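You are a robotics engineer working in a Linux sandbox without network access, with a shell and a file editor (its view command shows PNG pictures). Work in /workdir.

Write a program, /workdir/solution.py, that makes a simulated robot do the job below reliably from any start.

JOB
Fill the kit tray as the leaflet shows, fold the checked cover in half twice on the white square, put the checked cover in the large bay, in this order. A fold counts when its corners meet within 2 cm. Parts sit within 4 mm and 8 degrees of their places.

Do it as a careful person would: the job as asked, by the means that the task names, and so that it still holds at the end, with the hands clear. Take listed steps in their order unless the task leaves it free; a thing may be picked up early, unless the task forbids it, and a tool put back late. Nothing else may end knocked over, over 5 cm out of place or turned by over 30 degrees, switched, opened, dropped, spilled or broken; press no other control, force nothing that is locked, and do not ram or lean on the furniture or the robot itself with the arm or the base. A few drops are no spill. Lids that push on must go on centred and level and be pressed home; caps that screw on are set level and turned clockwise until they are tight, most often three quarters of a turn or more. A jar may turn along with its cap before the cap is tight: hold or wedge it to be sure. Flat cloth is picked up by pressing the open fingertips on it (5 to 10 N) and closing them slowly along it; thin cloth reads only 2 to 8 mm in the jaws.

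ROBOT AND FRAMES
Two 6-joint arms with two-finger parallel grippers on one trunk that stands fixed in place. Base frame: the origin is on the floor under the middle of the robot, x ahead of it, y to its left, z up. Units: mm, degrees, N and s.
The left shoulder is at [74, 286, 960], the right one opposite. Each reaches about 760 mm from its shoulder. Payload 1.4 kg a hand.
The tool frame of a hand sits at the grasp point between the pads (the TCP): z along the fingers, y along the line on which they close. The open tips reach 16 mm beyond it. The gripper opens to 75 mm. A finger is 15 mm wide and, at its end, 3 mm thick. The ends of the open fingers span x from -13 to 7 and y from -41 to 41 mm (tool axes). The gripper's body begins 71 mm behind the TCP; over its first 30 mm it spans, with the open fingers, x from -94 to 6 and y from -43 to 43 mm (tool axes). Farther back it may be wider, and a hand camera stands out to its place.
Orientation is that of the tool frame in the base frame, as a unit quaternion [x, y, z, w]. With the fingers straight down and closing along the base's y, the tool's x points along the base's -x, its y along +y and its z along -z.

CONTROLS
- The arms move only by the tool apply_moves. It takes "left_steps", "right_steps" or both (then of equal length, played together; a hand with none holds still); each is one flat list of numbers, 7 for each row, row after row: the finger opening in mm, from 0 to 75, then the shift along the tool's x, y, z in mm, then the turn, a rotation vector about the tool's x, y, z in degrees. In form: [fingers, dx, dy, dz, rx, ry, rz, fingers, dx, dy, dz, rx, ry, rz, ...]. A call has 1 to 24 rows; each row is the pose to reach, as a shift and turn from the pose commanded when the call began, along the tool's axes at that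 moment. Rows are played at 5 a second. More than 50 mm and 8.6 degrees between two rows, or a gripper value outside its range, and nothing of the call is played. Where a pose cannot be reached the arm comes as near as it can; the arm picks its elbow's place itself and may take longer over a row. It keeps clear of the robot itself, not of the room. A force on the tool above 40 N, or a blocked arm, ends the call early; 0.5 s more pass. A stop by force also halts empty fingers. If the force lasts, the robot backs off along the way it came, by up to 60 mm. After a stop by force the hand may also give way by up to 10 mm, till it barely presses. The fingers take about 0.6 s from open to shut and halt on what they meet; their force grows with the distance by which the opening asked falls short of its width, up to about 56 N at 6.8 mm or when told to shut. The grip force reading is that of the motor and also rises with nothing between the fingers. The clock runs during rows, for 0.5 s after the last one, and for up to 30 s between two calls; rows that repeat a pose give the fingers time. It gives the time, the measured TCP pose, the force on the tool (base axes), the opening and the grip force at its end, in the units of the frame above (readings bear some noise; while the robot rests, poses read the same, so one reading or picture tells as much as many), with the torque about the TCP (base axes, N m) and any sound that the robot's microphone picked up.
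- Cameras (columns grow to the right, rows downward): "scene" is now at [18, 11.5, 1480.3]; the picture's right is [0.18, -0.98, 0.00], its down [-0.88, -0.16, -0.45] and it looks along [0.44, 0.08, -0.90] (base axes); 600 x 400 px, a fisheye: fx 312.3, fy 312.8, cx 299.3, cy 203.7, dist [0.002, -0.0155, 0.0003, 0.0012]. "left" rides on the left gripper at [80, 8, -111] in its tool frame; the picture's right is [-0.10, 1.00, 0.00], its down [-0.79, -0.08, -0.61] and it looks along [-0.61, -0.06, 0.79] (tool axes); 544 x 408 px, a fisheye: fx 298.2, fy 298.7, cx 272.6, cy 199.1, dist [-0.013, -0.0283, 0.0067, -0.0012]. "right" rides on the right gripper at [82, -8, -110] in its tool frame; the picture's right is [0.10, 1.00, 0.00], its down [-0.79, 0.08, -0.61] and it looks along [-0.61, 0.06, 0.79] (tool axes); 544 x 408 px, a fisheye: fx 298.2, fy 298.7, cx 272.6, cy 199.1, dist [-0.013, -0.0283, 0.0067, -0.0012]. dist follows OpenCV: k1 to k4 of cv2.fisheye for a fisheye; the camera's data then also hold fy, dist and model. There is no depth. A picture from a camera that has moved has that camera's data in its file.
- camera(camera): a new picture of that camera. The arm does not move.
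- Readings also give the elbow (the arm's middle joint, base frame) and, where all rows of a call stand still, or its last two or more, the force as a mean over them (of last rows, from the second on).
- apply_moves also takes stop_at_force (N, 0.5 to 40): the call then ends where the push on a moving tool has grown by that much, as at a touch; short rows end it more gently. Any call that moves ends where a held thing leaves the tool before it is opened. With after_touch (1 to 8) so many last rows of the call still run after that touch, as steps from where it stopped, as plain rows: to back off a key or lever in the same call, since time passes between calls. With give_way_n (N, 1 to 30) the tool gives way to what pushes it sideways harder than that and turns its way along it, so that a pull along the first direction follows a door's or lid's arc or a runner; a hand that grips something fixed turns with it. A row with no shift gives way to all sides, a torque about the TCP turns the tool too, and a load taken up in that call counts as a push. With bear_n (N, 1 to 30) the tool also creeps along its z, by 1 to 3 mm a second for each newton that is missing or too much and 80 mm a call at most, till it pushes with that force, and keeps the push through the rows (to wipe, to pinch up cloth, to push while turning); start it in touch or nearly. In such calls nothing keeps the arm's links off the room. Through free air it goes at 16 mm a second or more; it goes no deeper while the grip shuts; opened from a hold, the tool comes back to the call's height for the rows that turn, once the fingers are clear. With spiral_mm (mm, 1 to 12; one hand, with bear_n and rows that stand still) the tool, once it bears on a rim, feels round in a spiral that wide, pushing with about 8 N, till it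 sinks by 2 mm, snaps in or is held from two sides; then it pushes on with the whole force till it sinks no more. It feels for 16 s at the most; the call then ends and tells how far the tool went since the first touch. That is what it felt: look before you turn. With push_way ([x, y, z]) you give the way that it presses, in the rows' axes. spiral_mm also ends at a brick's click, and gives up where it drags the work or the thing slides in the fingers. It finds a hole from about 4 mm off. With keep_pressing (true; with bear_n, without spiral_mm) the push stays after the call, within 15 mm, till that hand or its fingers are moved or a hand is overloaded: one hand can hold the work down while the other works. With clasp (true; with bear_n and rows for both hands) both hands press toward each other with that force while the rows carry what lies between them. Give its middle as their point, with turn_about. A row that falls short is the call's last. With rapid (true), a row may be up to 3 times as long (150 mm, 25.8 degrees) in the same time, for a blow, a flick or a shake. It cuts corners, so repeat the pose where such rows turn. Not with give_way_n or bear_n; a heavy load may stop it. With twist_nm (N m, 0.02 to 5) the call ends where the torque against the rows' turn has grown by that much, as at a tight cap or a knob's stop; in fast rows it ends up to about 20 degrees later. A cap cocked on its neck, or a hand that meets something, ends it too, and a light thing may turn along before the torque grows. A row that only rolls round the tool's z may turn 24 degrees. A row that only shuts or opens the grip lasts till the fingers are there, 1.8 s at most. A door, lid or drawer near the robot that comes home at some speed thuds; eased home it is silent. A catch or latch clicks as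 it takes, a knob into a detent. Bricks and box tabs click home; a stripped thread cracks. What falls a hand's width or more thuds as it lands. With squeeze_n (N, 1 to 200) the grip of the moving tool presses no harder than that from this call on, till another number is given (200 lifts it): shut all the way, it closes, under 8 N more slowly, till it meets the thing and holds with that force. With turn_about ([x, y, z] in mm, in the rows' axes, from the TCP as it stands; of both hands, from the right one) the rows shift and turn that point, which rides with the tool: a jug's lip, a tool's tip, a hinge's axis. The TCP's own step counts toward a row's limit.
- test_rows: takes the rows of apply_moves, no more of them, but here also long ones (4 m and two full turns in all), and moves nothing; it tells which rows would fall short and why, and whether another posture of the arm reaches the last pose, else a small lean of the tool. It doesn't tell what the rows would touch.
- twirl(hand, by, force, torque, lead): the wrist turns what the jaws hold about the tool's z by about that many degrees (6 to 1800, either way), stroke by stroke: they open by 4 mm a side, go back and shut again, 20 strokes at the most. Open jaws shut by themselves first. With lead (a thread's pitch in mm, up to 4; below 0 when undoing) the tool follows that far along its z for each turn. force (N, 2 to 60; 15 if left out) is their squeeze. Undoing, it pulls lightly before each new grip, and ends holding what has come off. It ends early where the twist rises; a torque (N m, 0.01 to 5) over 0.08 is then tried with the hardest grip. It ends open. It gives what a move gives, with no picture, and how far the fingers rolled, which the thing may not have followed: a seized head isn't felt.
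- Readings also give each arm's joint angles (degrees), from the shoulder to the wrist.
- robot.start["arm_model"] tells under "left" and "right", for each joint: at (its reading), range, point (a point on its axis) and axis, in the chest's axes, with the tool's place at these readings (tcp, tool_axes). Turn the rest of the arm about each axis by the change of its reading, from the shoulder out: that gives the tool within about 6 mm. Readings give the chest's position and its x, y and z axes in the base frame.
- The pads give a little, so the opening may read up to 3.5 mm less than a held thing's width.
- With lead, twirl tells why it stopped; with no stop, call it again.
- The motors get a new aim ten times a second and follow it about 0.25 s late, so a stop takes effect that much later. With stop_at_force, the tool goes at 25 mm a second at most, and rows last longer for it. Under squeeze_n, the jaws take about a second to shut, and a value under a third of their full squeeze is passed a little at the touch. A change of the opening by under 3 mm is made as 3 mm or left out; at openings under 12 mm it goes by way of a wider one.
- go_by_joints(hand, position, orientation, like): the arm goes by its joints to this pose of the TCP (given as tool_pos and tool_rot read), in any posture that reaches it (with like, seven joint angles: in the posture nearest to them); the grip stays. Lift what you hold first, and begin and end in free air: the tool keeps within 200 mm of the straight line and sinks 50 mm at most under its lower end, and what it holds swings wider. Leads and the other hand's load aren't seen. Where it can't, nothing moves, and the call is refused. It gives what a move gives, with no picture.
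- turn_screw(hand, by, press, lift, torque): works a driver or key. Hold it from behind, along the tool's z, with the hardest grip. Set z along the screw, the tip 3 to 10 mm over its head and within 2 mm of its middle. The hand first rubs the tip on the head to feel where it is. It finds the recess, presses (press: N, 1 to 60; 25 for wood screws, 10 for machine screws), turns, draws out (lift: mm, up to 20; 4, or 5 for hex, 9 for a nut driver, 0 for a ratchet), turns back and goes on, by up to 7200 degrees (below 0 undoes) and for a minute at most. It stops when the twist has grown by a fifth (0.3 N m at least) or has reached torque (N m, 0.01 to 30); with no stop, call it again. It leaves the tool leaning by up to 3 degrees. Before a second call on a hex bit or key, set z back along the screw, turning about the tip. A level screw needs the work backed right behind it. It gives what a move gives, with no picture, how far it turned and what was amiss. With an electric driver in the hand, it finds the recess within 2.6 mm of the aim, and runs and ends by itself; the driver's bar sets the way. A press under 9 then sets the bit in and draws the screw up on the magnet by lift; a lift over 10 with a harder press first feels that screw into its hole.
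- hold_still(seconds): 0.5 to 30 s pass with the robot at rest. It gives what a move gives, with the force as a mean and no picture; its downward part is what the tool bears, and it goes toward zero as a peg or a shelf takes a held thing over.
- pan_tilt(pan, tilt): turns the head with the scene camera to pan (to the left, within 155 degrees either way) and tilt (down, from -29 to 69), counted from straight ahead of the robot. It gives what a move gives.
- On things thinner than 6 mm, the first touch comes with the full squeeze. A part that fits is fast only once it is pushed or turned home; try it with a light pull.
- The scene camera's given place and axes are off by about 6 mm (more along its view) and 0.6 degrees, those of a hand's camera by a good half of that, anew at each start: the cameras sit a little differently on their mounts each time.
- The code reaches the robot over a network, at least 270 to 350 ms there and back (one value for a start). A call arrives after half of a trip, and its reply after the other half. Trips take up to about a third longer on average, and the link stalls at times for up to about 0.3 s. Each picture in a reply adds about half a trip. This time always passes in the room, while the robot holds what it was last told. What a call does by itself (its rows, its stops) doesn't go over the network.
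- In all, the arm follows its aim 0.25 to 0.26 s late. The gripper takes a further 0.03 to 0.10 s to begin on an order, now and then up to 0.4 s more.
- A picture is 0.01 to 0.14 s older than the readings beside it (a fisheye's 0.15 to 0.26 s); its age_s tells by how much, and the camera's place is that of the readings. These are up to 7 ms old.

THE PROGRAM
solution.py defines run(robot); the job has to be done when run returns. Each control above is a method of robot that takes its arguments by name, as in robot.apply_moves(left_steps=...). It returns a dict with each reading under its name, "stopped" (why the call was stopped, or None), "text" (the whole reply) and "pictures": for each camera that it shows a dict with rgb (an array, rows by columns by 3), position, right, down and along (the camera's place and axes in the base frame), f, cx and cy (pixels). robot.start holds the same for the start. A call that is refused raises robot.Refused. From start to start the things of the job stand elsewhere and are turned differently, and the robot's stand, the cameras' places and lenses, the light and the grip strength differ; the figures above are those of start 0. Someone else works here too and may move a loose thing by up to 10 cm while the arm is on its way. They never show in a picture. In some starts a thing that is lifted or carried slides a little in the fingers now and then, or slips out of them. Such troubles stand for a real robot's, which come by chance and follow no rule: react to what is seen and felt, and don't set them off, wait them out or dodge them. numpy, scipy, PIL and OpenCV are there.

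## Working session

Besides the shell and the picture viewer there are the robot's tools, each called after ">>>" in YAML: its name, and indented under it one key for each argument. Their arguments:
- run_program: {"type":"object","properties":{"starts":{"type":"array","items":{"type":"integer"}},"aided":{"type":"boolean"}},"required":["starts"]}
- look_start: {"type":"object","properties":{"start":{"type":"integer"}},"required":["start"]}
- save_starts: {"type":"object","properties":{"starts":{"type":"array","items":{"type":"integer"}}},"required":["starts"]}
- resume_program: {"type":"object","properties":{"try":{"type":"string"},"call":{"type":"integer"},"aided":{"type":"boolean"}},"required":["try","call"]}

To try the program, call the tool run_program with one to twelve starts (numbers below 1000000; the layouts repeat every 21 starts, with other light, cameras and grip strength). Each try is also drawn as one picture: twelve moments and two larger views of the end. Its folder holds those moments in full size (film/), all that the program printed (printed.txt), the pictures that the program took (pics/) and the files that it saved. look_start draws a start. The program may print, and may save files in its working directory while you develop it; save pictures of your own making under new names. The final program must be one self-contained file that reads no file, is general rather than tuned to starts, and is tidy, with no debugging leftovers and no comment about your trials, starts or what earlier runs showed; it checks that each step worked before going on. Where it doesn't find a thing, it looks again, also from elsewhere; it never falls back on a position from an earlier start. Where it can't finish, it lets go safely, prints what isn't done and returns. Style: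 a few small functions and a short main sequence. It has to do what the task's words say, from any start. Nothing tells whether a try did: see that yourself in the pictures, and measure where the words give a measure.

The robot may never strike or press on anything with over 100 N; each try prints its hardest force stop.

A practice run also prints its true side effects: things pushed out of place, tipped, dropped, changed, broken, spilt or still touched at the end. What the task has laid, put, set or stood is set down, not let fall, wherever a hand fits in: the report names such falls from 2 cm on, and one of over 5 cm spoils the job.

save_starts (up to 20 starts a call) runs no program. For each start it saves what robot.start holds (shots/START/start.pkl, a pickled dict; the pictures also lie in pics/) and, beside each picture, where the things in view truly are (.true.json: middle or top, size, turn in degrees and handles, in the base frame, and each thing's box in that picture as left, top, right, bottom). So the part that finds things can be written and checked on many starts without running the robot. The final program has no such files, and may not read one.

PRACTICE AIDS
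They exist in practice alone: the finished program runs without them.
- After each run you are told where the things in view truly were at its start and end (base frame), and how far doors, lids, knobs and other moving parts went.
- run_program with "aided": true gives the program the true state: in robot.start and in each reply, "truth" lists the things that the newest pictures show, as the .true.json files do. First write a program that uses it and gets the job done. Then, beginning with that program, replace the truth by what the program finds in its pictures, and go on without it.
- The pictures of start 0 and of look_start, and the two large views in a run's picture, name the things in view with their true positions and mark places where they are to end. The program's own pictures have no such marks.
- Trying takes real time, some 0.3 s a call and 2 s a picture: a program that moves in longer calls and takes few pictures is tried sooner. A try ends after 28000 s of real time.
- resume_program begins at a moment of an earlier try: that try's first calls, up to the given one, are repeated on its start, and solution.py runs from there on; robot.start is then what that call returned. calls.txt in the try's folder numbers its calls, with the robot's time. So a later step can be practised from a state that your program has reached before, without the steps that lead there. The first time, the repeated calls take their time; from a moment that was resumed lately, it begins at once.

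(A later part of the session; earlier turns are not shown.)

```bash
cd /workdir; for f in common clothlib cloth5 h1lib h1 h2; do echo "#### $f"; cat exp/$f.py; done; cat dev/lib.py dev/show.py dev/t34.py dev/layouts.py
```

```text
#### common


import pickle, time
np.set_printoptions(precision=1,suppress=True,linewidth=200)
LOG=[]
def save(): pickle.dump(LOG,open('log.pkl','wb'))
def shot(robot,cam,**kw):
    r=robot.camera(camera=cam); LOG.append(dict(side=cam,pic=r['pictures'][cam],truth=r.get('truth'),**kw)); return r
def tlist(r,name): return [t for t in r['truth'] if t['name']==name]
def setup(robot,sides=('right','left'),true_frame=False):
    bench=Bench(robot); arms={s:Arm(robot,s,bench) for s in ('left','right')}
    for A in arms.values(): A.reset_aim(); A.park()
    robot.pan_tilt(pan=0,tilt=60); robot.hold_still(seconds=1)
    r=shot(robot,'scene',what='first'); v=View(r['pictures']['scene'])
    tray,square,bench.leaflet=scan_table(v)
    x,bench.tray,bench.square=level_head(v,tray,square)
    bench.head_error=x
    T=np.array([*(np.array(tlist(r,'large bay')[0]['top'][:2])+[0,65]),0])
    LOG.append(dict(what='frame',tray=bench.tray,T=T,fix=x,square=bench.square))
    0 and print('tray',bench.tray-T,'square',bench.square[:2]-tlist(r,'white square')[0]['top'][:2],bench.square[2].round(1))
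    if true_frame: bench.tray=T
    for s in sides:
        ok=calibrate(arms[s],bench.tray); arms[s].park(); ok or print(s,ok,arms[s].errors)
    return bench,arms,r,T,x
class Spy:
    def __init__(s,robot): s.robot=robot; s.start=robot.start; s.Refused=robot.Refused; s.n=0
    def __getattr__(s,name):
        f=getattr(s.robot,name)
        def call(**kw):
            import inspect
            s.n+=1; r=f(**kw); t=r.get('text','')
            if name!='test_rows' and ('reach' in t or (r.get('stopped') and 'held thing' not in r['stopped']) or 'sound' in t):
                print('##',s.n,'>'.join(x.function for x in inspect.stack()[1:6][::-1]),(r.get('stopped') or '')[:90],[l[-110:] for l in t.split('\n') if 'reach' in l or 'sound' in l])
            return r
        return call
def save_state(robot,bench,name,**extra):
    robot.hold_still(seconds=.5)
    S=dict(bench={k:v for k,v in bench.__dict__.items() if k not in('robot','arms')},arms=[{k:v for k,v in A.__dict__.items() if k not in('robot','bench','reply')} for A in bench.arms],extra=extra)
    pickle.dump(S,open(f'state_{name}.pkl','wb')); print('state',name,'at call',robot.n)
def load_state(robot,run,name):
    S=pickle.load(open(f'/workdir/runs/{run}/state_{name}.pkl','rb'))
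    bench=Bench(robot); bench.__dict__.update(S['bench'])
    for d in S['arms']:
        A=Arm.__new__(Arm); A.__dict__.update(d); A.robot,A.bench=robot,bench; A.read(robot.start); bench.arms.append(A)
    if 'T' in S['extra']: SHIFT[0]=(bench.tray-S['extra']['T'])*[1,1,0]
    return bench,S['extra']
#### clothlib
def truth(robot,tag):
    r=shot(robot,'scene',what=tag); c=tlist(r,'checked cover')
    return np.array(c[0]['own_corners']),c[0]
def desc(res):
    if res is None: return '-'
    return '%.0f:'%res[0]+','.join('%s%+d/%d'%(A.side[0],heading(np.cross(P[0][1][:,1],UP)),np.degrees(np.arcsin(-P[0][1][2,0]))) for A,P in res[1].items())
TAG=['']; SHIFT=[0]
def handshot(A,tag):
    shot(A.robot,A.side,what=TAG[0]+tag,campose=A.camera_pose(),pose=A.pose(),width=A.width)
_pinch,_let_go,_carry=pinch,let_go,carry
def pinch(poses,**kw):
    ok=_pinch(poses,**kw); print('  pinch',[(A.width,(A.pose()[0]-poses[A][0]).round().astype(int).tolist()) for A in poses],end=' ')
    for A in poses: handshot(A,'pinch')
    return ok
def carry(poses,step,**kw):
    if step==15:
        for A in poses: handshot(A,'hover')
    r=_carry(poses,step,**kw)
    if step==13:
        for A in poses: handshot(A,'hang')
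    return r
def let_go(arms):
    print('end',[A.width for A in arms])
    for A in arms: handshot(A,'laid')
    _let_go(arms)
def report(k,way,c):
    B=np.array([way,np.cross(UP,way)]); d=(k-k[3])@B.T
    print('  =>',TAG[0],d[:3].round().astype(int).tolist(),'max %.0f'%norm(k[:,None]-k).max(),'top',c['top_z']-740,'open',c['lies_open'])
def drag(bench,cover):
    L=bench.arms[0]; shift=at(bench.square)+[-45,-35,0]-cover.middle; way=unit(shift); grip=cover.crossing(cover.middle,way)-40*way
    plan=plan_holds({L:[grip,grip+shift+3*UP]},[heading(way)+90]*2,dict(left=(0,)))
    pinch({L:plan[1][L][0]}); carry({L:plan[1][L][1]},10); let_go([L])
def pose_for(A,spot,yaw,tilt=0):
    for t in range(tilt,50,4):
        P=tip_pose(spot,facing(yaw,t))
        if in_range(A.angles(*P),4): return P
    print('unreachable',A.side,spot,yaw); return P
def probe(A,spot,yaw,tag,lift=40,tilt=0,**kw):
    TAG[0]=tag; P=pose_for(A,spot,yaw,tilt); print(tag,end='')
    pinch({A:P},**kw); _carry({A:(P[0]+UP*lift,P[1])},10); handshot(A,'lift')
    _carry({A:(P[0]+UP*5,P[1])},10); print('end',A.width); _let_go([A])
def lean_pose(A,spot,r):
    way=heading(spot-A.base)
    for lean in range(0,50,2):
        P=tip_pose(spot,about(2,way)@about(1,-lean)@about(2,-way)@r)
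        if in_range(A.angles(*P),4): break
    return P
def path(A,poses,rest=1,opening=None):
    a=A.aims([A.angles(*P) for P in poses]); return play({A:a+a[-1:]*rest},{A:opening})
def ends(cover,out):
    "corners: (open-left, open-right, tube-left, tube-right)"
    k=sorted(cover.corners,key=lambda c:c@out); w=np.cross(UP,out)
    return sorted(k[2:],key=lambda c:-c@w)+sorted(k[:2],key=lambda c:-c@w)
def dipped(A,spot,yaw,outward,roll,tilt=0):
    for t in range(tilt,50,4):
        r=turn(np.cross(UP,outward)*roll)@facing(yaw,t); P=tip_pose(spot,r)
        if in_range(A.angles(*P),4): return P
    print('unreachable'); return P
def probe2(A,P,tag,lift=40,**kw):
    TAG[0]=tag; print(tag,end='')
    pinch({A:P},**kw); r=A.pose()[1]; print('level %.1f'%np.degrees(r[2,1]-P[1][2,1]),end=' '); _carry({A:(P[0]+UP*lift,P[1])},10); handshot(A,'lift')
    _carry({A:(P[0]+UP*5,P[1])},10); print('end',A.width); _let_go([A])
def variant():
    import os
    n=int(open('/tmp/variant').read()) if os.path.exists('/tmp/variant') else 0
    open('/tmp/variant','w').write(str(n+1)); return n
def stack(k,way,c=None):
    "corners relative to the bottom static one: top static, inner moved, outer moved; (along way, outward)"
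    B=np.array([way,np.cross(way,UP)]); d=(k[[3,2,1]]-k[0])@B.T
    return '%s max %.0f'%(d.round().astype(int).tolist(),norm(k[:,None]-k).max())+(' top %d open %.2f'%(c['top_z']-740,c['lies_open']) if c else '')
def scoop(A,edge,inward,r0,w=44,gap=6,pin=1.0,h=3.5,top=25,force=7.0):
    def pose(width):
        r=turn(np.cross(inward,UP)*min(top,np.degrees(np.arctan(h/(width+3)))))@r0
        outer=edge+inward*(-gap+(w-width)*(0.5+0.5*pin)); y=r[:,1]*np.sign(r[:,1]@inward)
        return tip_pose(outer,r)[0]+y*width/2,r
    p,r=pose(w); A.travel(A.angles(p+50*UP,r),opening=w); _carry({A:(p+12*UP,r)},15); A.settle(p+6*UP,r,1.5,2)
    qs=[A.angles(p+z*UP,r) for z in(3,1,0)]; rows=A.aims(qs); push=strain(qs[-1],-force*UP)
    play({A:rows+[rows[-1]+s*push for s in(.5,1,1)]},{}); z0=(A.pose()[0]-p)
    for _ in range(5):
        ws=np.maximum(0,np.arange(min(A.width,w)-4,-12,-4)); base=A.friction(qs[-1],A.way)
        rows=[A.angles(*pose(x)) for x in ws]; way=np.sign(A.angles(*pose(0))-qs[-1])*(abs(A.angles(*pose(0))-qs[-1])>1.0)
        fr=A.friction(qs[-1],np.where(way!=0,way,A.way))
        if not play({A:[q+fr+push for q in rows]},{A:ws})['stopped']: break
    P=A.pose(); print(' scoop w %.1f'%A.width,z0.round().astype(int).tolist(),(P[0]-pose(0)[0]).round().astype(int).tolist(),'lean %.0f'%np.degrees(np.arcsin(P[1][:,2]@inward)),end='')
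    handshot(A,'pinch'); return edge+inward*(-gap+w*(0.5+0.5*pin))
def lean_to(A,P):
    return lean_pose(A,P[0]+np.clip(-40*P[1][2,0],-7,7)*P[1][:,0]+15.5*P[1][:,2],P[1])
def pressed(A,P,force,rows=3):
    qs=[A.angles(P[0]+z*UP,P[1]) for z in(3,1,0)]; a=A.aims(qs); push=strain(qs[-1],-force*UP)
    play({A:a+[a[-1]+s*push for s in(.5,1,1)]},{}); return a[-1]+push
def shut(A,aim):
    for _ in range(4):
        ws=np.maximum(0,np.arange(min(A.width,A.opening)-4,-12,-4))
        if not play({A:[aim]*len(ws)},{A:ws})['stopped']: break
def shove(A,edge,inward,r0,w=44,gap=8,s=20,f1=4.,f2=8.,dip=2,pre=-3):
    def pose(inner,roll):
        r=turn(np.cross(inward,UP)*roll)@r0; y=r[:,1]*np.sign(r[:,1]@inward)
        return tip_pose(inner,r)[0]-y*w/2,r
    inner=edge+inward*(w-gap)+2*UP
    if s:
        p,r=pose(inner,pre); A.travel(A.angles(p+50*UP,r),opening=w); _carry({A:(p+12*UP,r)},15); A.settle(p+6*UP,r,1.5,2)
        pressed(A,(p,r),f1); p0=A.pose()[0]; cmd=0
        for _ in range(3):
            miss=s-(A.pose()[0]-p0)@inward
            if miss<2: break
            qs=[A.angles(p+inward*x,r) for x in np.linspace(cmd,cmd+miss+2,5)[1:]]; cmd+=miss+2; push=strain(qs[-1],-f1*UP)
            a=[q+A.friction(q,np.sign(qs[-1]-A.angles(p,r)))+push for q in qs]; play({A:a+a[-1:]},{})
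        got=(A.pose()[0]-p0)@inward; print(' shoved %.0f/%.0f'%(got,cmd),end=''); handshot(A,'shoved')
        P=A.pose(); _carry({A:(P[0]+8*UP,P[1])},5); inner=inner+inward*got
    p,r=pose(inner,dip)
    if not s: A.travel(A.angles(p+50*UP,r),opening=w); _carry({A:(p+12*UP,r)},15)
    A.settle(p+6*UP,r,1.5,2); aim=pressed(A,(p,r),f2); handshot(A,'press'); z0=A.pose()[0]-p; shut(A,aim)
    print(' w %.1f'%A.width,z0.round().astype(int).tolist(),(A.pose()[0]-p).round().astype(int).tolist(),end=''); handshot(A,'pinch')
    return at(A.pose()[0])
def reopen(A,aim,w):
    ws=np.minimum(w,np.arange(A.width+4,w+8,4)); play({A:[aim]*len(ws)},{A:ws})
def shut_to(A,aim,final):
    for _ in range(4):
        ws=np.maximum(final,np.arange(min(A.width,A.opening)-4,final-12,-4))
        if not play({A:[aim]*len(ws)},{A:ws})['stopped']: break
def grab(A,P,w,f=7):
    p,r=P; A.travel(A.angles(p+45*UP,r),opening=w); _carry({A:(p+14*UP,r)},15); A.settle(p+7*UP,r,1.5,2); aim=pressed(A,(p,r),f); handshot(A,'press'); shut(A,aim); handshot(A,'pinch')
    print(' w',A.width,(A.pose()[0]-p).round().astype(int).tolist(),end='')
def along(A,spots,r,step=12,rest=1):
    spots=np.array(spots); s=np.r_[0,np.cumsum(norm(np.diff(spots,axis=0)))]; t=np.linspace(0,s[-1],int(s[-1]/step)+2)[1:]
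    rr=r if callable(r) else (lambda u:r)
    return path(A,[lean_pose(A,np.array([np.interp(x,s,c) for c in spots.T]),rr(x/s[-1])) for x in t],rest=rest)
def release(A,w=30,shift=0*UP):
    p,r=A.pose(); path(A,[lean_to(A,(p+UP*h+shift*s,r)) for h,s in((0,0),(0,.2),(1,.5),(5,.8),(20,1),(45,1),(70,1),(90,1))],opening=[A.width+x*w for x in(.2,.5,.8,1)])
def trail(end,way,n):
    return [end-way*a*n+UP*b*n for a,b in((1.55,1.08),(1.2,.9),(.85,.7),(.4,.36),(0,.04))]
def close_to(A,aim,to,step=4):
    for _ in range(3):
        ws=np.maximum(to,np.arange(min(A.width,A.opening)-step,to-step*(2+(to==0)),-step))
        if not len(ws) or not play({A:[aim]*len(ws)},{A:ws})['stopped']: break
def tighten(A,tries=4):
    for i in range(tries):
        if A.width<5.2: break
        print('>%.1f'%A.width,end=''); aim=A.aims([A.q])[-1]; p,r=A.pose(); dz=(0,3,-3,3)[i]
        a=A.aims([A.angles(p+dz*UP,r)])[-1]
        play({A:[aim,a,a]},{A:A.width+9}); close_to(A,a,0,40)
    print('=%.1f'%A.width,end='')
def clamp(A,pin,nose,r0,w=58,dip=2,force=9.):
    r=turn(np.cross(UP,nose)*dip)@r0; y=r[:,1]*np.sign(r[:,1]@nose)
    pose=lambda width:(tip_pose(pin+5*UP,r)[0]+y*width/2,r)
    p,r=pose(w); A.travel(A.angles(p+55*UP,r),opening=w); _carry({A:(p+25*UP,r)},15); A.settle(p+8*UP,r,1.5,2); pressed(A,(p,r),force); handshot(A,'press'); z0=A.pose()[0]-p
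    q0,q1=A.angles(p,r),A.angles(*pose(0)); push=strain(q0,-force*UP); fr=A.friction(q0,np.where(abs(q1-q0)>.6,np.sign(q1-q0),A.way))
    for _ in range(5):
        ws=np.maximum(0,np.arange(min(A.width,w)-4,-12,-4))
        if not play({A:[A.angles(*pose(max(x,8)))+fr+push for x in ws]},{A:ws})['stopped']: break
    print(' clamp w %.1f'%A.width,z0.round().astype(int).tolist(),(A.pose()[0]-pose(A.width)[0]).round().astype(int).tolist(),end=''); handshot(A,'pinch')
def fold2(robot,bench,d=68,w=74,w2=74,f=10,mid=38,mid2=38,h=14,bias=0,roll=0,n=115,to=-120,step=4):
    L=bench.arms[0]; X=np.array([1.,0,0])
    cover=Cover(bench.look(),bench.square); k0,c=truth(robot,'before'); ol,o_r,tl,tr=ends(cover,X); way=unit(o_r-ol); out=np.cross(UP,way)
    span=lambda k: np.array([norm(k[2]-k[3]),norm(k[0]-k[1])])
    def note(tag):
        handshot(L,tag); k,c=truth(robot,'x'); print(' %s %.1f'%(tag,L.width),(span(k0)-span(k)).round().astype(int).tolist(),((k-k0)@way).round().astype(int).tolist(),end='')
    g=(ol+o_r)/2-d*out-bias*way; r=facing(heading(out)); TAG[0]='2'; p,r=tip_pose(g+2*UP,r); print('off %.1f'%((g-k0.mean(0)-SHIFT[0])@way),end='')
    L.travel(L.angles(p+45*UP,r),opening=w); _carry({L:(p+14*UP,r)},15); L.settle(p+7*UP,r,1.5,2); aim=pressed(L,(p,r),f)
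    close_to(L,aim,mid); L.move(p+8*UP,r,rest=2); L.move(p+8*UP,r,opening=w2,rest=4); aim=pressed(L,(p,r),f); close_to(L,aim,mid2)
    if mid2: L.settle(p+h*UP,r,1.5,2); close_to(L,L.aims([L.q])[-1],0,step)
    tighten(L); note('shut'); end=g+way*(g[1]-bench.square[1]-to); T=trail(end,way,n)
    along(L,[g+UP*10,g+UP*n*1.25],r,rest=3); handshot(L,'hang'); k,c=truth(robot,'x'); print(' hang',(k[[0,3,2,1],2]-740).astype(int).tolist())
    along(L,[g+UP*n*1.25,T[0]],r,25,rest=4); along(L,T,lambda u:turn(np.cross(UP,way)*roll*u)@r); handshot(L,'laid'); release(L,shift=way*roll*.7)
    bench.look(); k,c=truth(robot,'2done'); print('=>',stack(k,-way,c)); return way
def stow(robot,bench,way,depth=45,roll=45,d=0,tight=3,**kw):
    R=bench.arms[1]; cover=Cover(bench.look(),bench.square); out=np.cross(UP,way); TAG[0]='3'
    nose=cover.crossing(cover.middle+d*out,way); pin=nose-depth*way; r=facing(heading(out))
    for t in range(0,40,4):
        r=facing(heading(out),t)
        if in_range(R.angles(*tip_pose(nose,r)),5): break
    clamp(R,pin,way,r,w=depth+13,**kw); tighten(R,tight); r=R.pose()[1]; n=148-depth
    bay=placed(np.array([0,-65,FLOOR]),bench.tray); y=about(2,bench.tray[2])[:,1]; r1=turn(np.cross(y,UP)*roll)@facing(bench.tray[2]); spin=turn_of(r.T@r1)
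    along(R,[pin+5*UP,pin-way*25+UP*60,pin-way*45+UP*(n+85)],r,rest=2); handshot(R,'hang'); k,c=truth(robot,'3hang'); print(' hang',R.width,(k[[0,3,2,1],2]-740).astype(int).tolist())
    T=[bay+y*a+UP*b for a,b in((85,n+75),(62,n+15),(35,n-12),(5,n-42),(-22,n-72),(78-n-15,7))]
    along(R,[pin-way*45+UP*(n+85),T[0]],lambda u:r@turn(spin*u),25,rest=4); along(R,T,r1); handshot(R,'laid'); k,c=truth(robot,'x'); release(R,shift=-y*roll*.7)
    bench.look(); k,c=truth(robot,'3done'); print('=>',stack(k,y,c),'in bay',(np.array(c['centre'])-tlist(LOG[-1],'large bay')[0]['top']).round(),(k[0]-tlist(LOG[-1],'large bay')[0]['top']).round())
#### cloth5
def run(robot):
  try:
    robot=Spy(robot)
    bench,arms,r,T,x=setup(robot); L,R=arms['left'],arms['right']
    cover=Cover(bench.look(),bench.square); save_state(robot,bench,'flat',T=T)
    a,b,c,d=max((np.roll(cover.corners,k,0) for k in range(4)),key=lambda k:(k[1]-k[0])[0])
    ahead=unit(b-a+c-d); ridge,middle=np.cross(UP,ahead),cover.corners.mean(0)+ahead
    grips={A:cover.crossing(middle,s*ridge)-14*s*ridge for A,s in((L,1),(R,-1))}; span=norm(grips[L]-grips[R])
< truncated lines 235-239 >
    save_state(robot,bench,'strip',T=T)
  finally: save()
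#### h1lib
def rolled(way,roll):
    out=np.cross(UP,way); return turn(-out*roll)@facing(heading(out))
def jaw_pose(A,spot,way,roll,w):
    "the lower finger's pad tip at spot"
    r=rolled(way,roll); n=np.cross(r[:,0],r[:,2]); n*=np.sign(n@way)
    return spot-15.5*r[:,2]+n*w/2,r
def reach(A,p,r):
    way=heading(p-A.base); tip=p+15.5*r[:,2]
    for lean in range(0,50,2):
        r2=about(2,way)@about(1,-lean)@about(2,-way)@r
        if in_range(A.angles(tip-15.5*r2[:,2],r2),4): break
    return tip-15.5*r2[:,2],r2
def tent(robot,bench,d=62,inset=18,w=74,mid=38,f=10,roll=60,gap=40,depth=18,h=7):
    L=bench.arms[0]; X=np.array([1.,0,0]); TAG[0]='2'
    cover=Cover(bench.look(),bench.square); ol,o_r,tl,tr=ends(cover,X); way=unit(o_r-ol); out=np.cross(UP,way)
    e=ol+unit(tl-ol)*d; e2=o_r+unit(tr-o_r)*d
    p,r=tip_pose(e+inset*way+2*UP,facing(heading(way)))
    L.travel(L.angles(p+45*UP,r),opening=w); _carry({L:(p+14*UP,r)},15); L.settle(p+7*UP,r,1.5,2); aim=pressed(L,(p,r),f); close_to(L,aim,mid); handshot(L,'g')
    L.move(p+8*UP,r,rest=2); L.move(p+8*UP,r,opening=60,rest=3); L.move(p+70*UP,r,rest=2); handshot(L,'tent')
    k,c=truth(robot,'x'); print('tent',(k[[0,3]]+SHIFT[0]-ol)[:,:2].round().tolist(),end=' ')
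    P=lambda s,z,g=gap: jaw_pose(L,e+s*way+z*UP,way,roll,g)
    L.travel(L.angles(*reach(L,*P(-40,60))),opening=gap); L.move(*P(-30,h+8),15); L.settle(*P(-25,h),1.5,2); handshot(L,'mouth')
    L.move(*P(depth,h),5,rest=2); handshot(L,'in')
    gs=np.maximum(0,np.arange(gap-5,-11,-5)); a=L.aims([L.angles(*P(depth,h+8*(1-g/gap),g)) for g in gs]); play({L:a},{L:gs}); close_to(L,a[-1],0); print('w',L.width); handshot(L,'shut')
    return e,e2,way,P(depth,h+8,0)
def over(robot,bench,e,e2,way,P,roll=60,end=-50,depth=18,top=55,beyond=-12,pull=90,flip=.45,low=14):
    L=bench.arms[0]; a,b=e+(depth-pull)*way,e2+(beyond-depth-pull)*way
    if pull: path(L,[reach(L,*jaw_pose(L,a+pull*way*(1-u)+15*UP,way,roll-10*u,0)) for u in np.linspace(0,1,10)[1:]]); roll-=10
    def pose(u):
        z=np.interp(u,[0,.06,.2,.8,1],[15,.6*top,top,top*.85,low])
        return reach(L,*jaw_pose(L,a+(b-a)*u+z*UP,way,roll+(end-roll)*min(1,u/flip),0))
    for i,(u0,u1) in enumerate(((0,.15),(.15,.35),(.35,.7),(.7,1))):
        path(L,[pose(u) for u in np.linspace(u0,u1,11)[1:]],rest=1); handshot(L,'o%d'%i)
    k,c=truth(robot,'o'); print(L.width,stack(k,-way),end=' | ')
    p,r=L.pose(); n=np.cross(r[:,0],r[:,2]); n*=np.sign(n[2]); ws=[6,12,18,24,24,24,24,24,24]
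    path(L,[reach(L,p+way*s+UP*z+n*(w-2)/2,r) for (s,z),w in zip(((0,0),(0,-2),(0,-3),(4,-3),(12,-2),(22,0),(35,8),(45,35),(45,80)),ws)],opening=ws)
    bench.look(); k,c=truth(robot,'2done'); print('\n=>',stack(k,-way,c))
#### h1
def rolled(way,roll):
    out=np.cross(UP,way); return turn(-out*roll)@facing(heading(out))
def jaw_pose(A,spot,way,roll,w):
    "the lower finger's pad tip at spot"
    r=rolled(way,roll); n=np.cross(r[:,0],r[:,2]); n*=np.sign(n@way)
    return spot-15.5*r[:,2]+n*w/2,r
def reach(A,p,r):
    way=heading(p-A.base); tip=p+15.5*r[:,2]
    for lean in range(0,50,2):
        r2=about(2,way)@about(1,-lean)@about(2,-way)@r
        if in_range(A.angles(tip-15.5*r2[:,2],r2),4): break
    return tip-15.5*r2[:,2],r2
def tent(robot,bench,d=62,inset=18,w=74,mid=38,f=10,roll=60,gap=40,depth=18,h=7):
    L=bench.arms[0]; X=np.array([1.,0,0]); TAG[0]='2'
    cover=Cover(bench.look(),bench.square); ol,o_r,tl,tr=ends(cover,X); way=unit(o_r-ol); out=np.cross(UP,way)
    e=ol+unit(tl-ol)*d; e2=o_r+unit(tr-o_r)*d
    p,r=tip_pose(e+inset*way+2*UP,facing(heading(way)))
    L.travel(L.angles(p+45*UP,r),opening=w); _carry({L:(p+14*UP,r)},15); L.settle(p+7*UP,r,1.5,2); aim=pressed(L,(p,r),f); close_to(L,aim,mid); handshot(L,'g')
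    L.move(p+8*UP,r,rest=2); L.move(p+8*UP,r,opening=60,rest=3); L.move(p+70*UP,r,rest=2); handshot(L,'tent')
    k,c=truth(robot,'x'); print('tent',(k[[0,3]]+SHIFT[0]-ol)[:,:2].round().tolist(),end=' ')
    P=lambda s,z,g=gap: jaw_pose(L,e+s*way+z*UP,way,roll,g)
    L.travel(L.angles(*reach(L,*P(-40,60))),opening=gap); L.move(*P(-30,h+8),15); L.settle(*P(-25,h),1.5,2); handshot(L,'mouth')
    L.move(*P(depth,h),5,rest=2); handshot(L,'in')
    gs=np.maximum(0,np.arange(gap-5,-11,-5)); a=L.aims([L.angles(*P(depth,h+8*(1-g/gap),g)) for g in gs]); play({L:a},{L:gs}); close_to(L,a[-1],0); print('w',L.width); handshot(L,'shut')
    return e,e2,way,P(depth,h+8,0)
def over(robot,bench,e,e2,way,P,roll=60,end=-50,depth=18,top=55,beyond=-12,pull=90,flip=.45,low=14):
    L=bench.arms[0]; a,b=e+(depth-pull)*way,e2+(beyond-depth-pull)*way
    if pull: path(L,[reach(L,*jaw_pose(L,a+pull*way*(1-u)+15*UP,way,roll-10*u,0)) for u in np.linspace(0,1,10)[1:]]); roll-=10
    def pose(u):
        z=np.interp(u,[0,.06,.2,.8,1],[15,.6*top,top,top*.85,low])
        return reach(L,*jaw_pose(L,a+(b-a)*u+z*UP,way,roll+(end-roll)*min(1,u/flip),0))
    for i,(u0,u1) in enumerate(((0,.15),(.15,.35),(.35,.7),(.7,1))):
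        path(L,[pose(u) for u in np.linspace(u0,u1,11)[1:]],rest=1); handshot(L,'o%d'%i)
    k,c=truth(robot,'o'); print(L.width,stack(k,-way),end=' | ')
    p,r=L.pose(); n=np.cross(r[:,0],r[:,2]); n*=np.sign(n[2]); ws=[6,12,18,24,24,24,24,24,24]
    path(L,[reach(L,p+way*s+UP*z+n*(w-2)/2,r) for (s,z),w in zip(((0,0),(0,-2),(0,-3),(4,-3),(12,-2),(22,0),(35,8),(45,35),(45,80)),ws)],opening=ws)
    bench.look(); k,c=truth(robot,'2done'); print('\n=>',stack(k,-way,c))
VAR=[(dict(d=70),dict()),(dict(d=70),dict(top=38)),(dict(d=70),dict(end=-30,pull=0,top=45))]
def run(robot):
  try:
    a,b=VAR[variant()]; print(a,b)
    robot=Spy(robot); bench,ex=load_state(robot,'022_start1','strip')
    over(robot,bench,*tent(robot,bench,**a),**b); save_state(robot,bench,'folded')
  finally: save()
#### h2
def rolled(way,roll):
    out=np.cross(UP,way); return turn(-out*roll)@facing(heading(out))
def jaw_pose(A,spot,way,roll,w):
    "the lower finger's pad tip at spot"
    r=rolled(way,roll); n=np.cross(r[:,0],r[:,2]); n*=np.sign(n@way)
    return spot-15.5*r[:,2]+n*w/2,r
def reach(A,p,r):
    way=heading(p-A.base); tip=p+15.5*r[:,2]
    for lean in range(0,50,2):
        r2=about(2,way)@about(1,-lean)@about(2,-way)@r
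        if in_range(A.angles(tip-15.5*r2[:,2],r2),4): break
    return tip-15.5*r2[:,2],r2
def tent(robot,bench,d=62,inset=18,w=74,mid=38,f=10,roll=60,gap=40,depth=18,h=7):
    L=bench.arms[0]; X=np.array([1.,0,0]); TAG[0]='2'
    cover=Cover(bench.look(),bench.square); ol,o_r,tl,tr=ends(cover,X); way=unit(o_r-ol); out=np.cross(UP,way)
    e=ol+unit(tl-ol)*d; e2=o_r+unit(tr-o_r)*d
    p,r=tip_pose(e+inset*way+2*UP,facing(heading(way)))
    L.travel(L.angles(p+45*UP,r),opening=w); _carry({L:(p+14*UP,r)},15); L.settle(p+7*UP,r,1.5,2); aim=pressed(L,(p,r),f); close_to(L,aim,mid); handshot(L,'g')
    L.move(p+8*UP,r,rest=2); L.move(p+8*UP,r,opening=60,rest=3); L.move(p+70*UP,r,rest=2); handshot(L,'tent')
    k,c=truth(robot,'x'); print('tent',(k[[0,3]]+SHIFT[0]-ol)[:,:2].round().tolist(),end=' ')
    P=lambda s,z,g=gap: jaw_pose(L,e+s*way+z*UP,way,roll,g)
    L.travel(L.angles(*reach(L,*P(-40,60))),opening=gap); L.move(*P(-30,h+8),15); L.settle(*P(-25,h),1.5,2); handshot(L,'mouth')
    L.move(*P(depth,h),5,rest=2); handshot(L,'in')
    gs=np.maximum(0,np.arange(gap-5,-11,-5)); a=L.aims([L.angles(*P(depth,h+8*(1-g/gap),g)) for g in gs]); play({L:a},{L:gs}); close_to(L,a[-1],0); print('w',L.width); handshot(L,'shut')
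    return e,e2,way,P(depth,h+8,0)
def over(robot,bench,e,e2,way,P,roll=60,end=-50,depth=18,top=55,beyond=-12,pull=90,flip=.45,low=14):
    L=bench.arms[0]; a,b=e+(depth-pull)*way,e2+(beyond-depth-pull)*way
    if pull: path(L,[reach(L,*jaw_pose(L,a+pull*way*(1-u)+15*UP,way,roll-10*u,0)) for u in np.linspace(0,1,10)[1:]]); roll-=10
    def pose(u):
        z=np.interp(u,[0,.06,.2,.8,1],[15,.6*top,top,top*.85,low])
        return reach(L,*jaw_pose(L,a+(b-a)*u+z*UP,way,roll+(end-roll)*min(1,u/flip),0))
    for i,(u0,u1) in enumerate(((0,.15),(.15,.35),(.35,.7),(.7,1))):
        path(L,[pose(u) for u in np.linspace(u0,u1,11)[1:]],rest=1); handshot(L,'o%d'%i)
    k,c=truth(robot,'o'); print(L.width,stack(k,-way),end=' | ')
    p,r=L.pose(); n=np.cross(r[:,0],r[:,2]); n*=np.sign(n[2]); ws=[6,12,18,24,24,24,24,24,24]
    path(L,[reach(L,p+way*s+UP*z+n*(w-2)/2,r) for (s,z),w in zip(((0,0),(0,-2),(0,-3),(4,-3),(12,-2),(22,0),(35,8),(45,35),(45,80)),ws)],opening=ws)
    bench.look(); k,c=truth(robot,'2done'); print('\n=>',stack(k,-way,c))

def stow(robot,bench,d=62,inset=28,w=74,mid=36,f=12,roll=55,gap=48,depth=24,h=5,end=40,twice=0):
    L,R=bench.arms; X=np.array([1.,0,0]); TAG[0]='3'
    cover=Cover(bench.look(),bench.square); ol,o_r,tl,tr=ends(cover,X); way=unit(ol-o_r+tl-tr); out=np.cross(way,UP)
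    e=o_r+unit(tr-o_r)*d; k,c=truth(robot,'x'); k0=k; print(stack(k,way))
    p,r=tip_pose(e+inset*way+4*UP,facing(heading(-way))); print(L.angles(p,r))
    L.travel(L.angles(p+55*UP,r),opening=w); _carry({L:(p+20*UP,r)},15)
    for i in range(1+twice):
        L.settle(p+9*UP,r,1.5,2); aim=pressed(L,(p,r),f); close_to(L,aim,mid); handshot(L,'g')
        L.move(p+10*UP,r,rest=2); L.move(p+10*UP,r,opening=60,rest=3)
    L.move(p+70*UP,r,rest=2); L.park()
    k,c=truth(robot,'tent'); print('tent',(k-k0)[[0,3,2,1],:2].round().tolist())
    def P(s,z,g=gap,roll=roll,e=e,way=way):
        r=rolled(-way,-roll); n=np.cross(r[:,0],r[:,2]); n*=np.sign(n[2]); return e+s*way+z*UP-15.5*r[:,2]+n*g/2,r
    print(R.angles(*P(-30,h)),R.room(R.angles(*P(-30,h)),gap))
    R.travel(R.angles(*reach(R,*P(-40,70))),opening=gap); R.move(*P(-30,h+8),15); R.settle(*P(-25,h),1.5,2); handshot(R,'mouth')
    R.move(*P(depth,h),5,rest=2); handshot(R,'in')
    gs=np.maximum(0,np.arange(gap-5,-11,-5)); a=R.aims([R.angles(*P(depth,h+10*(1-g/gap),g)) for g in gs]); play({R:a},{R:gs}); close_to(R,a[-1],0); print('w',R.width); handshot(R,'shut')
    path(R,[reach(R,*P(depth+20*np.sin(np.pi*u),h+10+190*u,0,roll*(1-u)+20*u)) for u in np.linspace(0,1,18)[1:]],rest=2); handshot(R,'hang'); k,c=truth(robot,'3hang'); print('hang',R.width,stack(k,way))
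    bay=placed(np.array([0,-65,FLOOR]),bench.tray); y=about(2,bench.tray[2])[:,1]; n=150-depth; b=bay+(75-d)*np.cross(y,UP)
    Q=lambda s,z,roll: reach(R,*P(s,z,0,roll,b,y))
    R.move(*Q(95,n+75,20),25,rest=4)
    T=np.array([(95,n+75,20),(62,n+12,25),(35,n-18,30),(5,n-50,35),(-25,n-82,end),(75-n,16,end)])
    path(R,[Q(*[np.interp(u,range(6),c) for c in T.T]) for u in np.linspace(0,5,22)[1:]]); handshot(R,'laid'); k,c=truth(robot,'x'); print(stack(k,y))
    p,r=R.pose(); ws=[6,12,18,20,20,20,20,20]
    path(R,[reach(R,p-y*s+UP*z,r) for (s,z),w in zip(((0,0),(0,0),(0,1),(6,6),(14,16),(22,30),(30,50),(35,90)),ws)],opening=ws)
    bench.look(); k,c=truth(robot,'3done'); print('=>',stack(k,y,c),'in bay',(np.array(c['centre'])-tlist(LOG[-1],'large bay')[0]['top']).round())
VAR=[dict(),dict(twice=1,mid=46)]
def run(robot):
  try:
    a=VAR[variant()]; print(a)
    robot=Spy(robot); bench,ex=load_state(robot,'056_start1','folded')
    stow(robot,bench,**a)
  finally: save()
import glob,pickle,sys,time,json
for _f in sorted(glob.glob('/workdir/src/[a-y]_*.py')): exec(compile(open(_f).read(),_f,'exec'))
np.set_printoptions(precision=2,suppress=True,linewidth=200)
def load(run): return pickle.load(open(f'/workdir/runs/{run}/log.pkl','rb'))
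def draw(view,pts,col=(0,255,0),im=None,k=2):
    if im is None: im=cv2.resize(view.rgb.astype(np.uint8)[...,::-1],None,fx=k,fy=k,interpolation=cv2.INTER_CUBIC)
    for u in np.reshape(pts,(-1,2)): cv2.circle(im,tuple(int(round(c)) for c in ((u+.5)*k-.5)*4),3,col,-1,cv2.LINE_AA,2)
    return im
def sheet(ims,cols,fn='/workdir/m.png',flip=False):
    ims=[np.ascontiguousarray(i[::-1,::-1]) if flip else i for i in ims]
    while len(ims)%cols: ims.append(np.zeros_like(ims[0]))
    cv2.imwrite(fn,np.vstack([np.hstack(ims[i:i+cols]) for i in range(0,len(ims),cols)]))
def picture(run,name):
    d=json.load(open(f'/workdir/runs/{run}/pics/{name}.json')); d['rgb']=cv2.imread(f'/workdir/runs/{run}/pics/{name}.png')[...,::-1].copy(); return d
class FakeRobot:
    def __init__(s): s.start=pickle.load(open('/workdir/shots/0/start.pkl','rb'))
class FakePart:
    def __init__(s,xy,r,h): s.a=(*xy,*xy,r,h)
    def post(s): return s.a
def fake(s,filled=True):
    from layouts import layout
    Ly=layout(s); rb=FakeRobot(); b=Bench(rb)
    b.square=np.array([*[t for t in Ly if t['name']=='white square'][0]['top'][:2],0.]); b.tray=b.square+[-60,-365,0]
    lf=[t for t in Ly if t['name']=='leaflet']; b.leaflet=np.array([*lf[0]['centre'][:2],lf[0]['yaw']+90]) if lf else b.square+[330,-90,0]
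    if filled: b.parts={i:FakePart(b.tray[:2]+c,r,h) for i,(c,r,h) in enumerate([((64,128),17,61),((64,66),17,61),((0,66),11.5,63),((0,128),25,45),((-64,66),24,50),((-64,128),22,45)])}
    arms=[Arm(rb,x,b) for x in('left','right')]
    for A in arms: A.errors=A.errors*0
    return b,arms,np.array([t for t in Ly if t['name']=='checked cover'][0]['own_corners']),Ly
import sys; sys.path.insert(0,'/workdir/dev')
from lib import *
run=sys.argv[1]; want=sys.argv[2].split(',') if len(sys.argv)>2 else None; cols=int(sys.argv[3]) if len(sys.argv)>3 else 4
ims=[]
for rn in run.split(','):
  for l in load(rn):
    if 'pic' not in l: continue
    name=l['side'][0]+':'+str(l.get('what'))
    if want and not any(name==w or (w.endswith('*') and name.startswith(w[:-1])) for w in want): continue
    rgb=l['pic']['rgb']
    if l['side']=='scene':
        v=View(l['pic']); c=[t for t in l['truth'] if t['name']=='checked cover'] if l.get('truth') else []
        u=v.project(np.array(c[0]['centre'] if c else [400,200,740.])).astype(int)
        im=cv2.copyMakeBorder(rgb,200,200,200,200,0)[u[1]+140:u[1]+260,u[0]+120:u[0]+280,::-1]
    else: im=rgb[::-1,::-1,::-1][48:,32:512]
    im=cv2.resize(np.ascontiguousarray(im),(400,300),interpolation=cv2.INTER_CUBIC); cv2.putText(im,name,(3,14),0,.5,(0,255,255),1); ims.append(im)
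sheet(ims,cols)
import sys; sys.path.insert(0,'/workdir/dev')
from lib import *
def desc(res):
    if res[1] is None: return '-'
    return '%.1f:'%res[0]+','.join('%s%+d/%d'%(A.side[0],heading(np.cross(P[0][1][:,1],UP)),np.degrees(np.arcsin(-P[0][1][2,0]))) for A,P in res[1].items())+' x%d'%(list(res[1].values())[0][-1][0][0]+68)
for s in range(20):
    b,(L,R),k,Ly=fake(s); k=k[[0,1,2,3]]; k=np.array(sorted(k,key=lambda c:heading(c-k.mean(0)))); k[:,2]=740; t=time.time()
    pl=plan_first_fold(b,k,side_grips(k)); t=time.time()-t; k2=k-k.mean(0)+at(b.square)+[-30,-25,0]
    print(s,b.square[:2],int(b.leaflet[0]-96),desc(pl),'| dragged',desc(plan_first_fold(b,k2,side_grips(k2))) if pl[0]>4 else '','%.1fs'%t)
import json,pickle,numpy as np
def layout(s):
    th={}
    for c in ['scene','left','right']:
        for t in json.load(open(f'/workdir/shots/{s}/pics/000_{c}.true.json'))['things']:
            th[(t['name'],tuple(t.get('centre',t.get('top'))))]=t
    return list(th.values())
```

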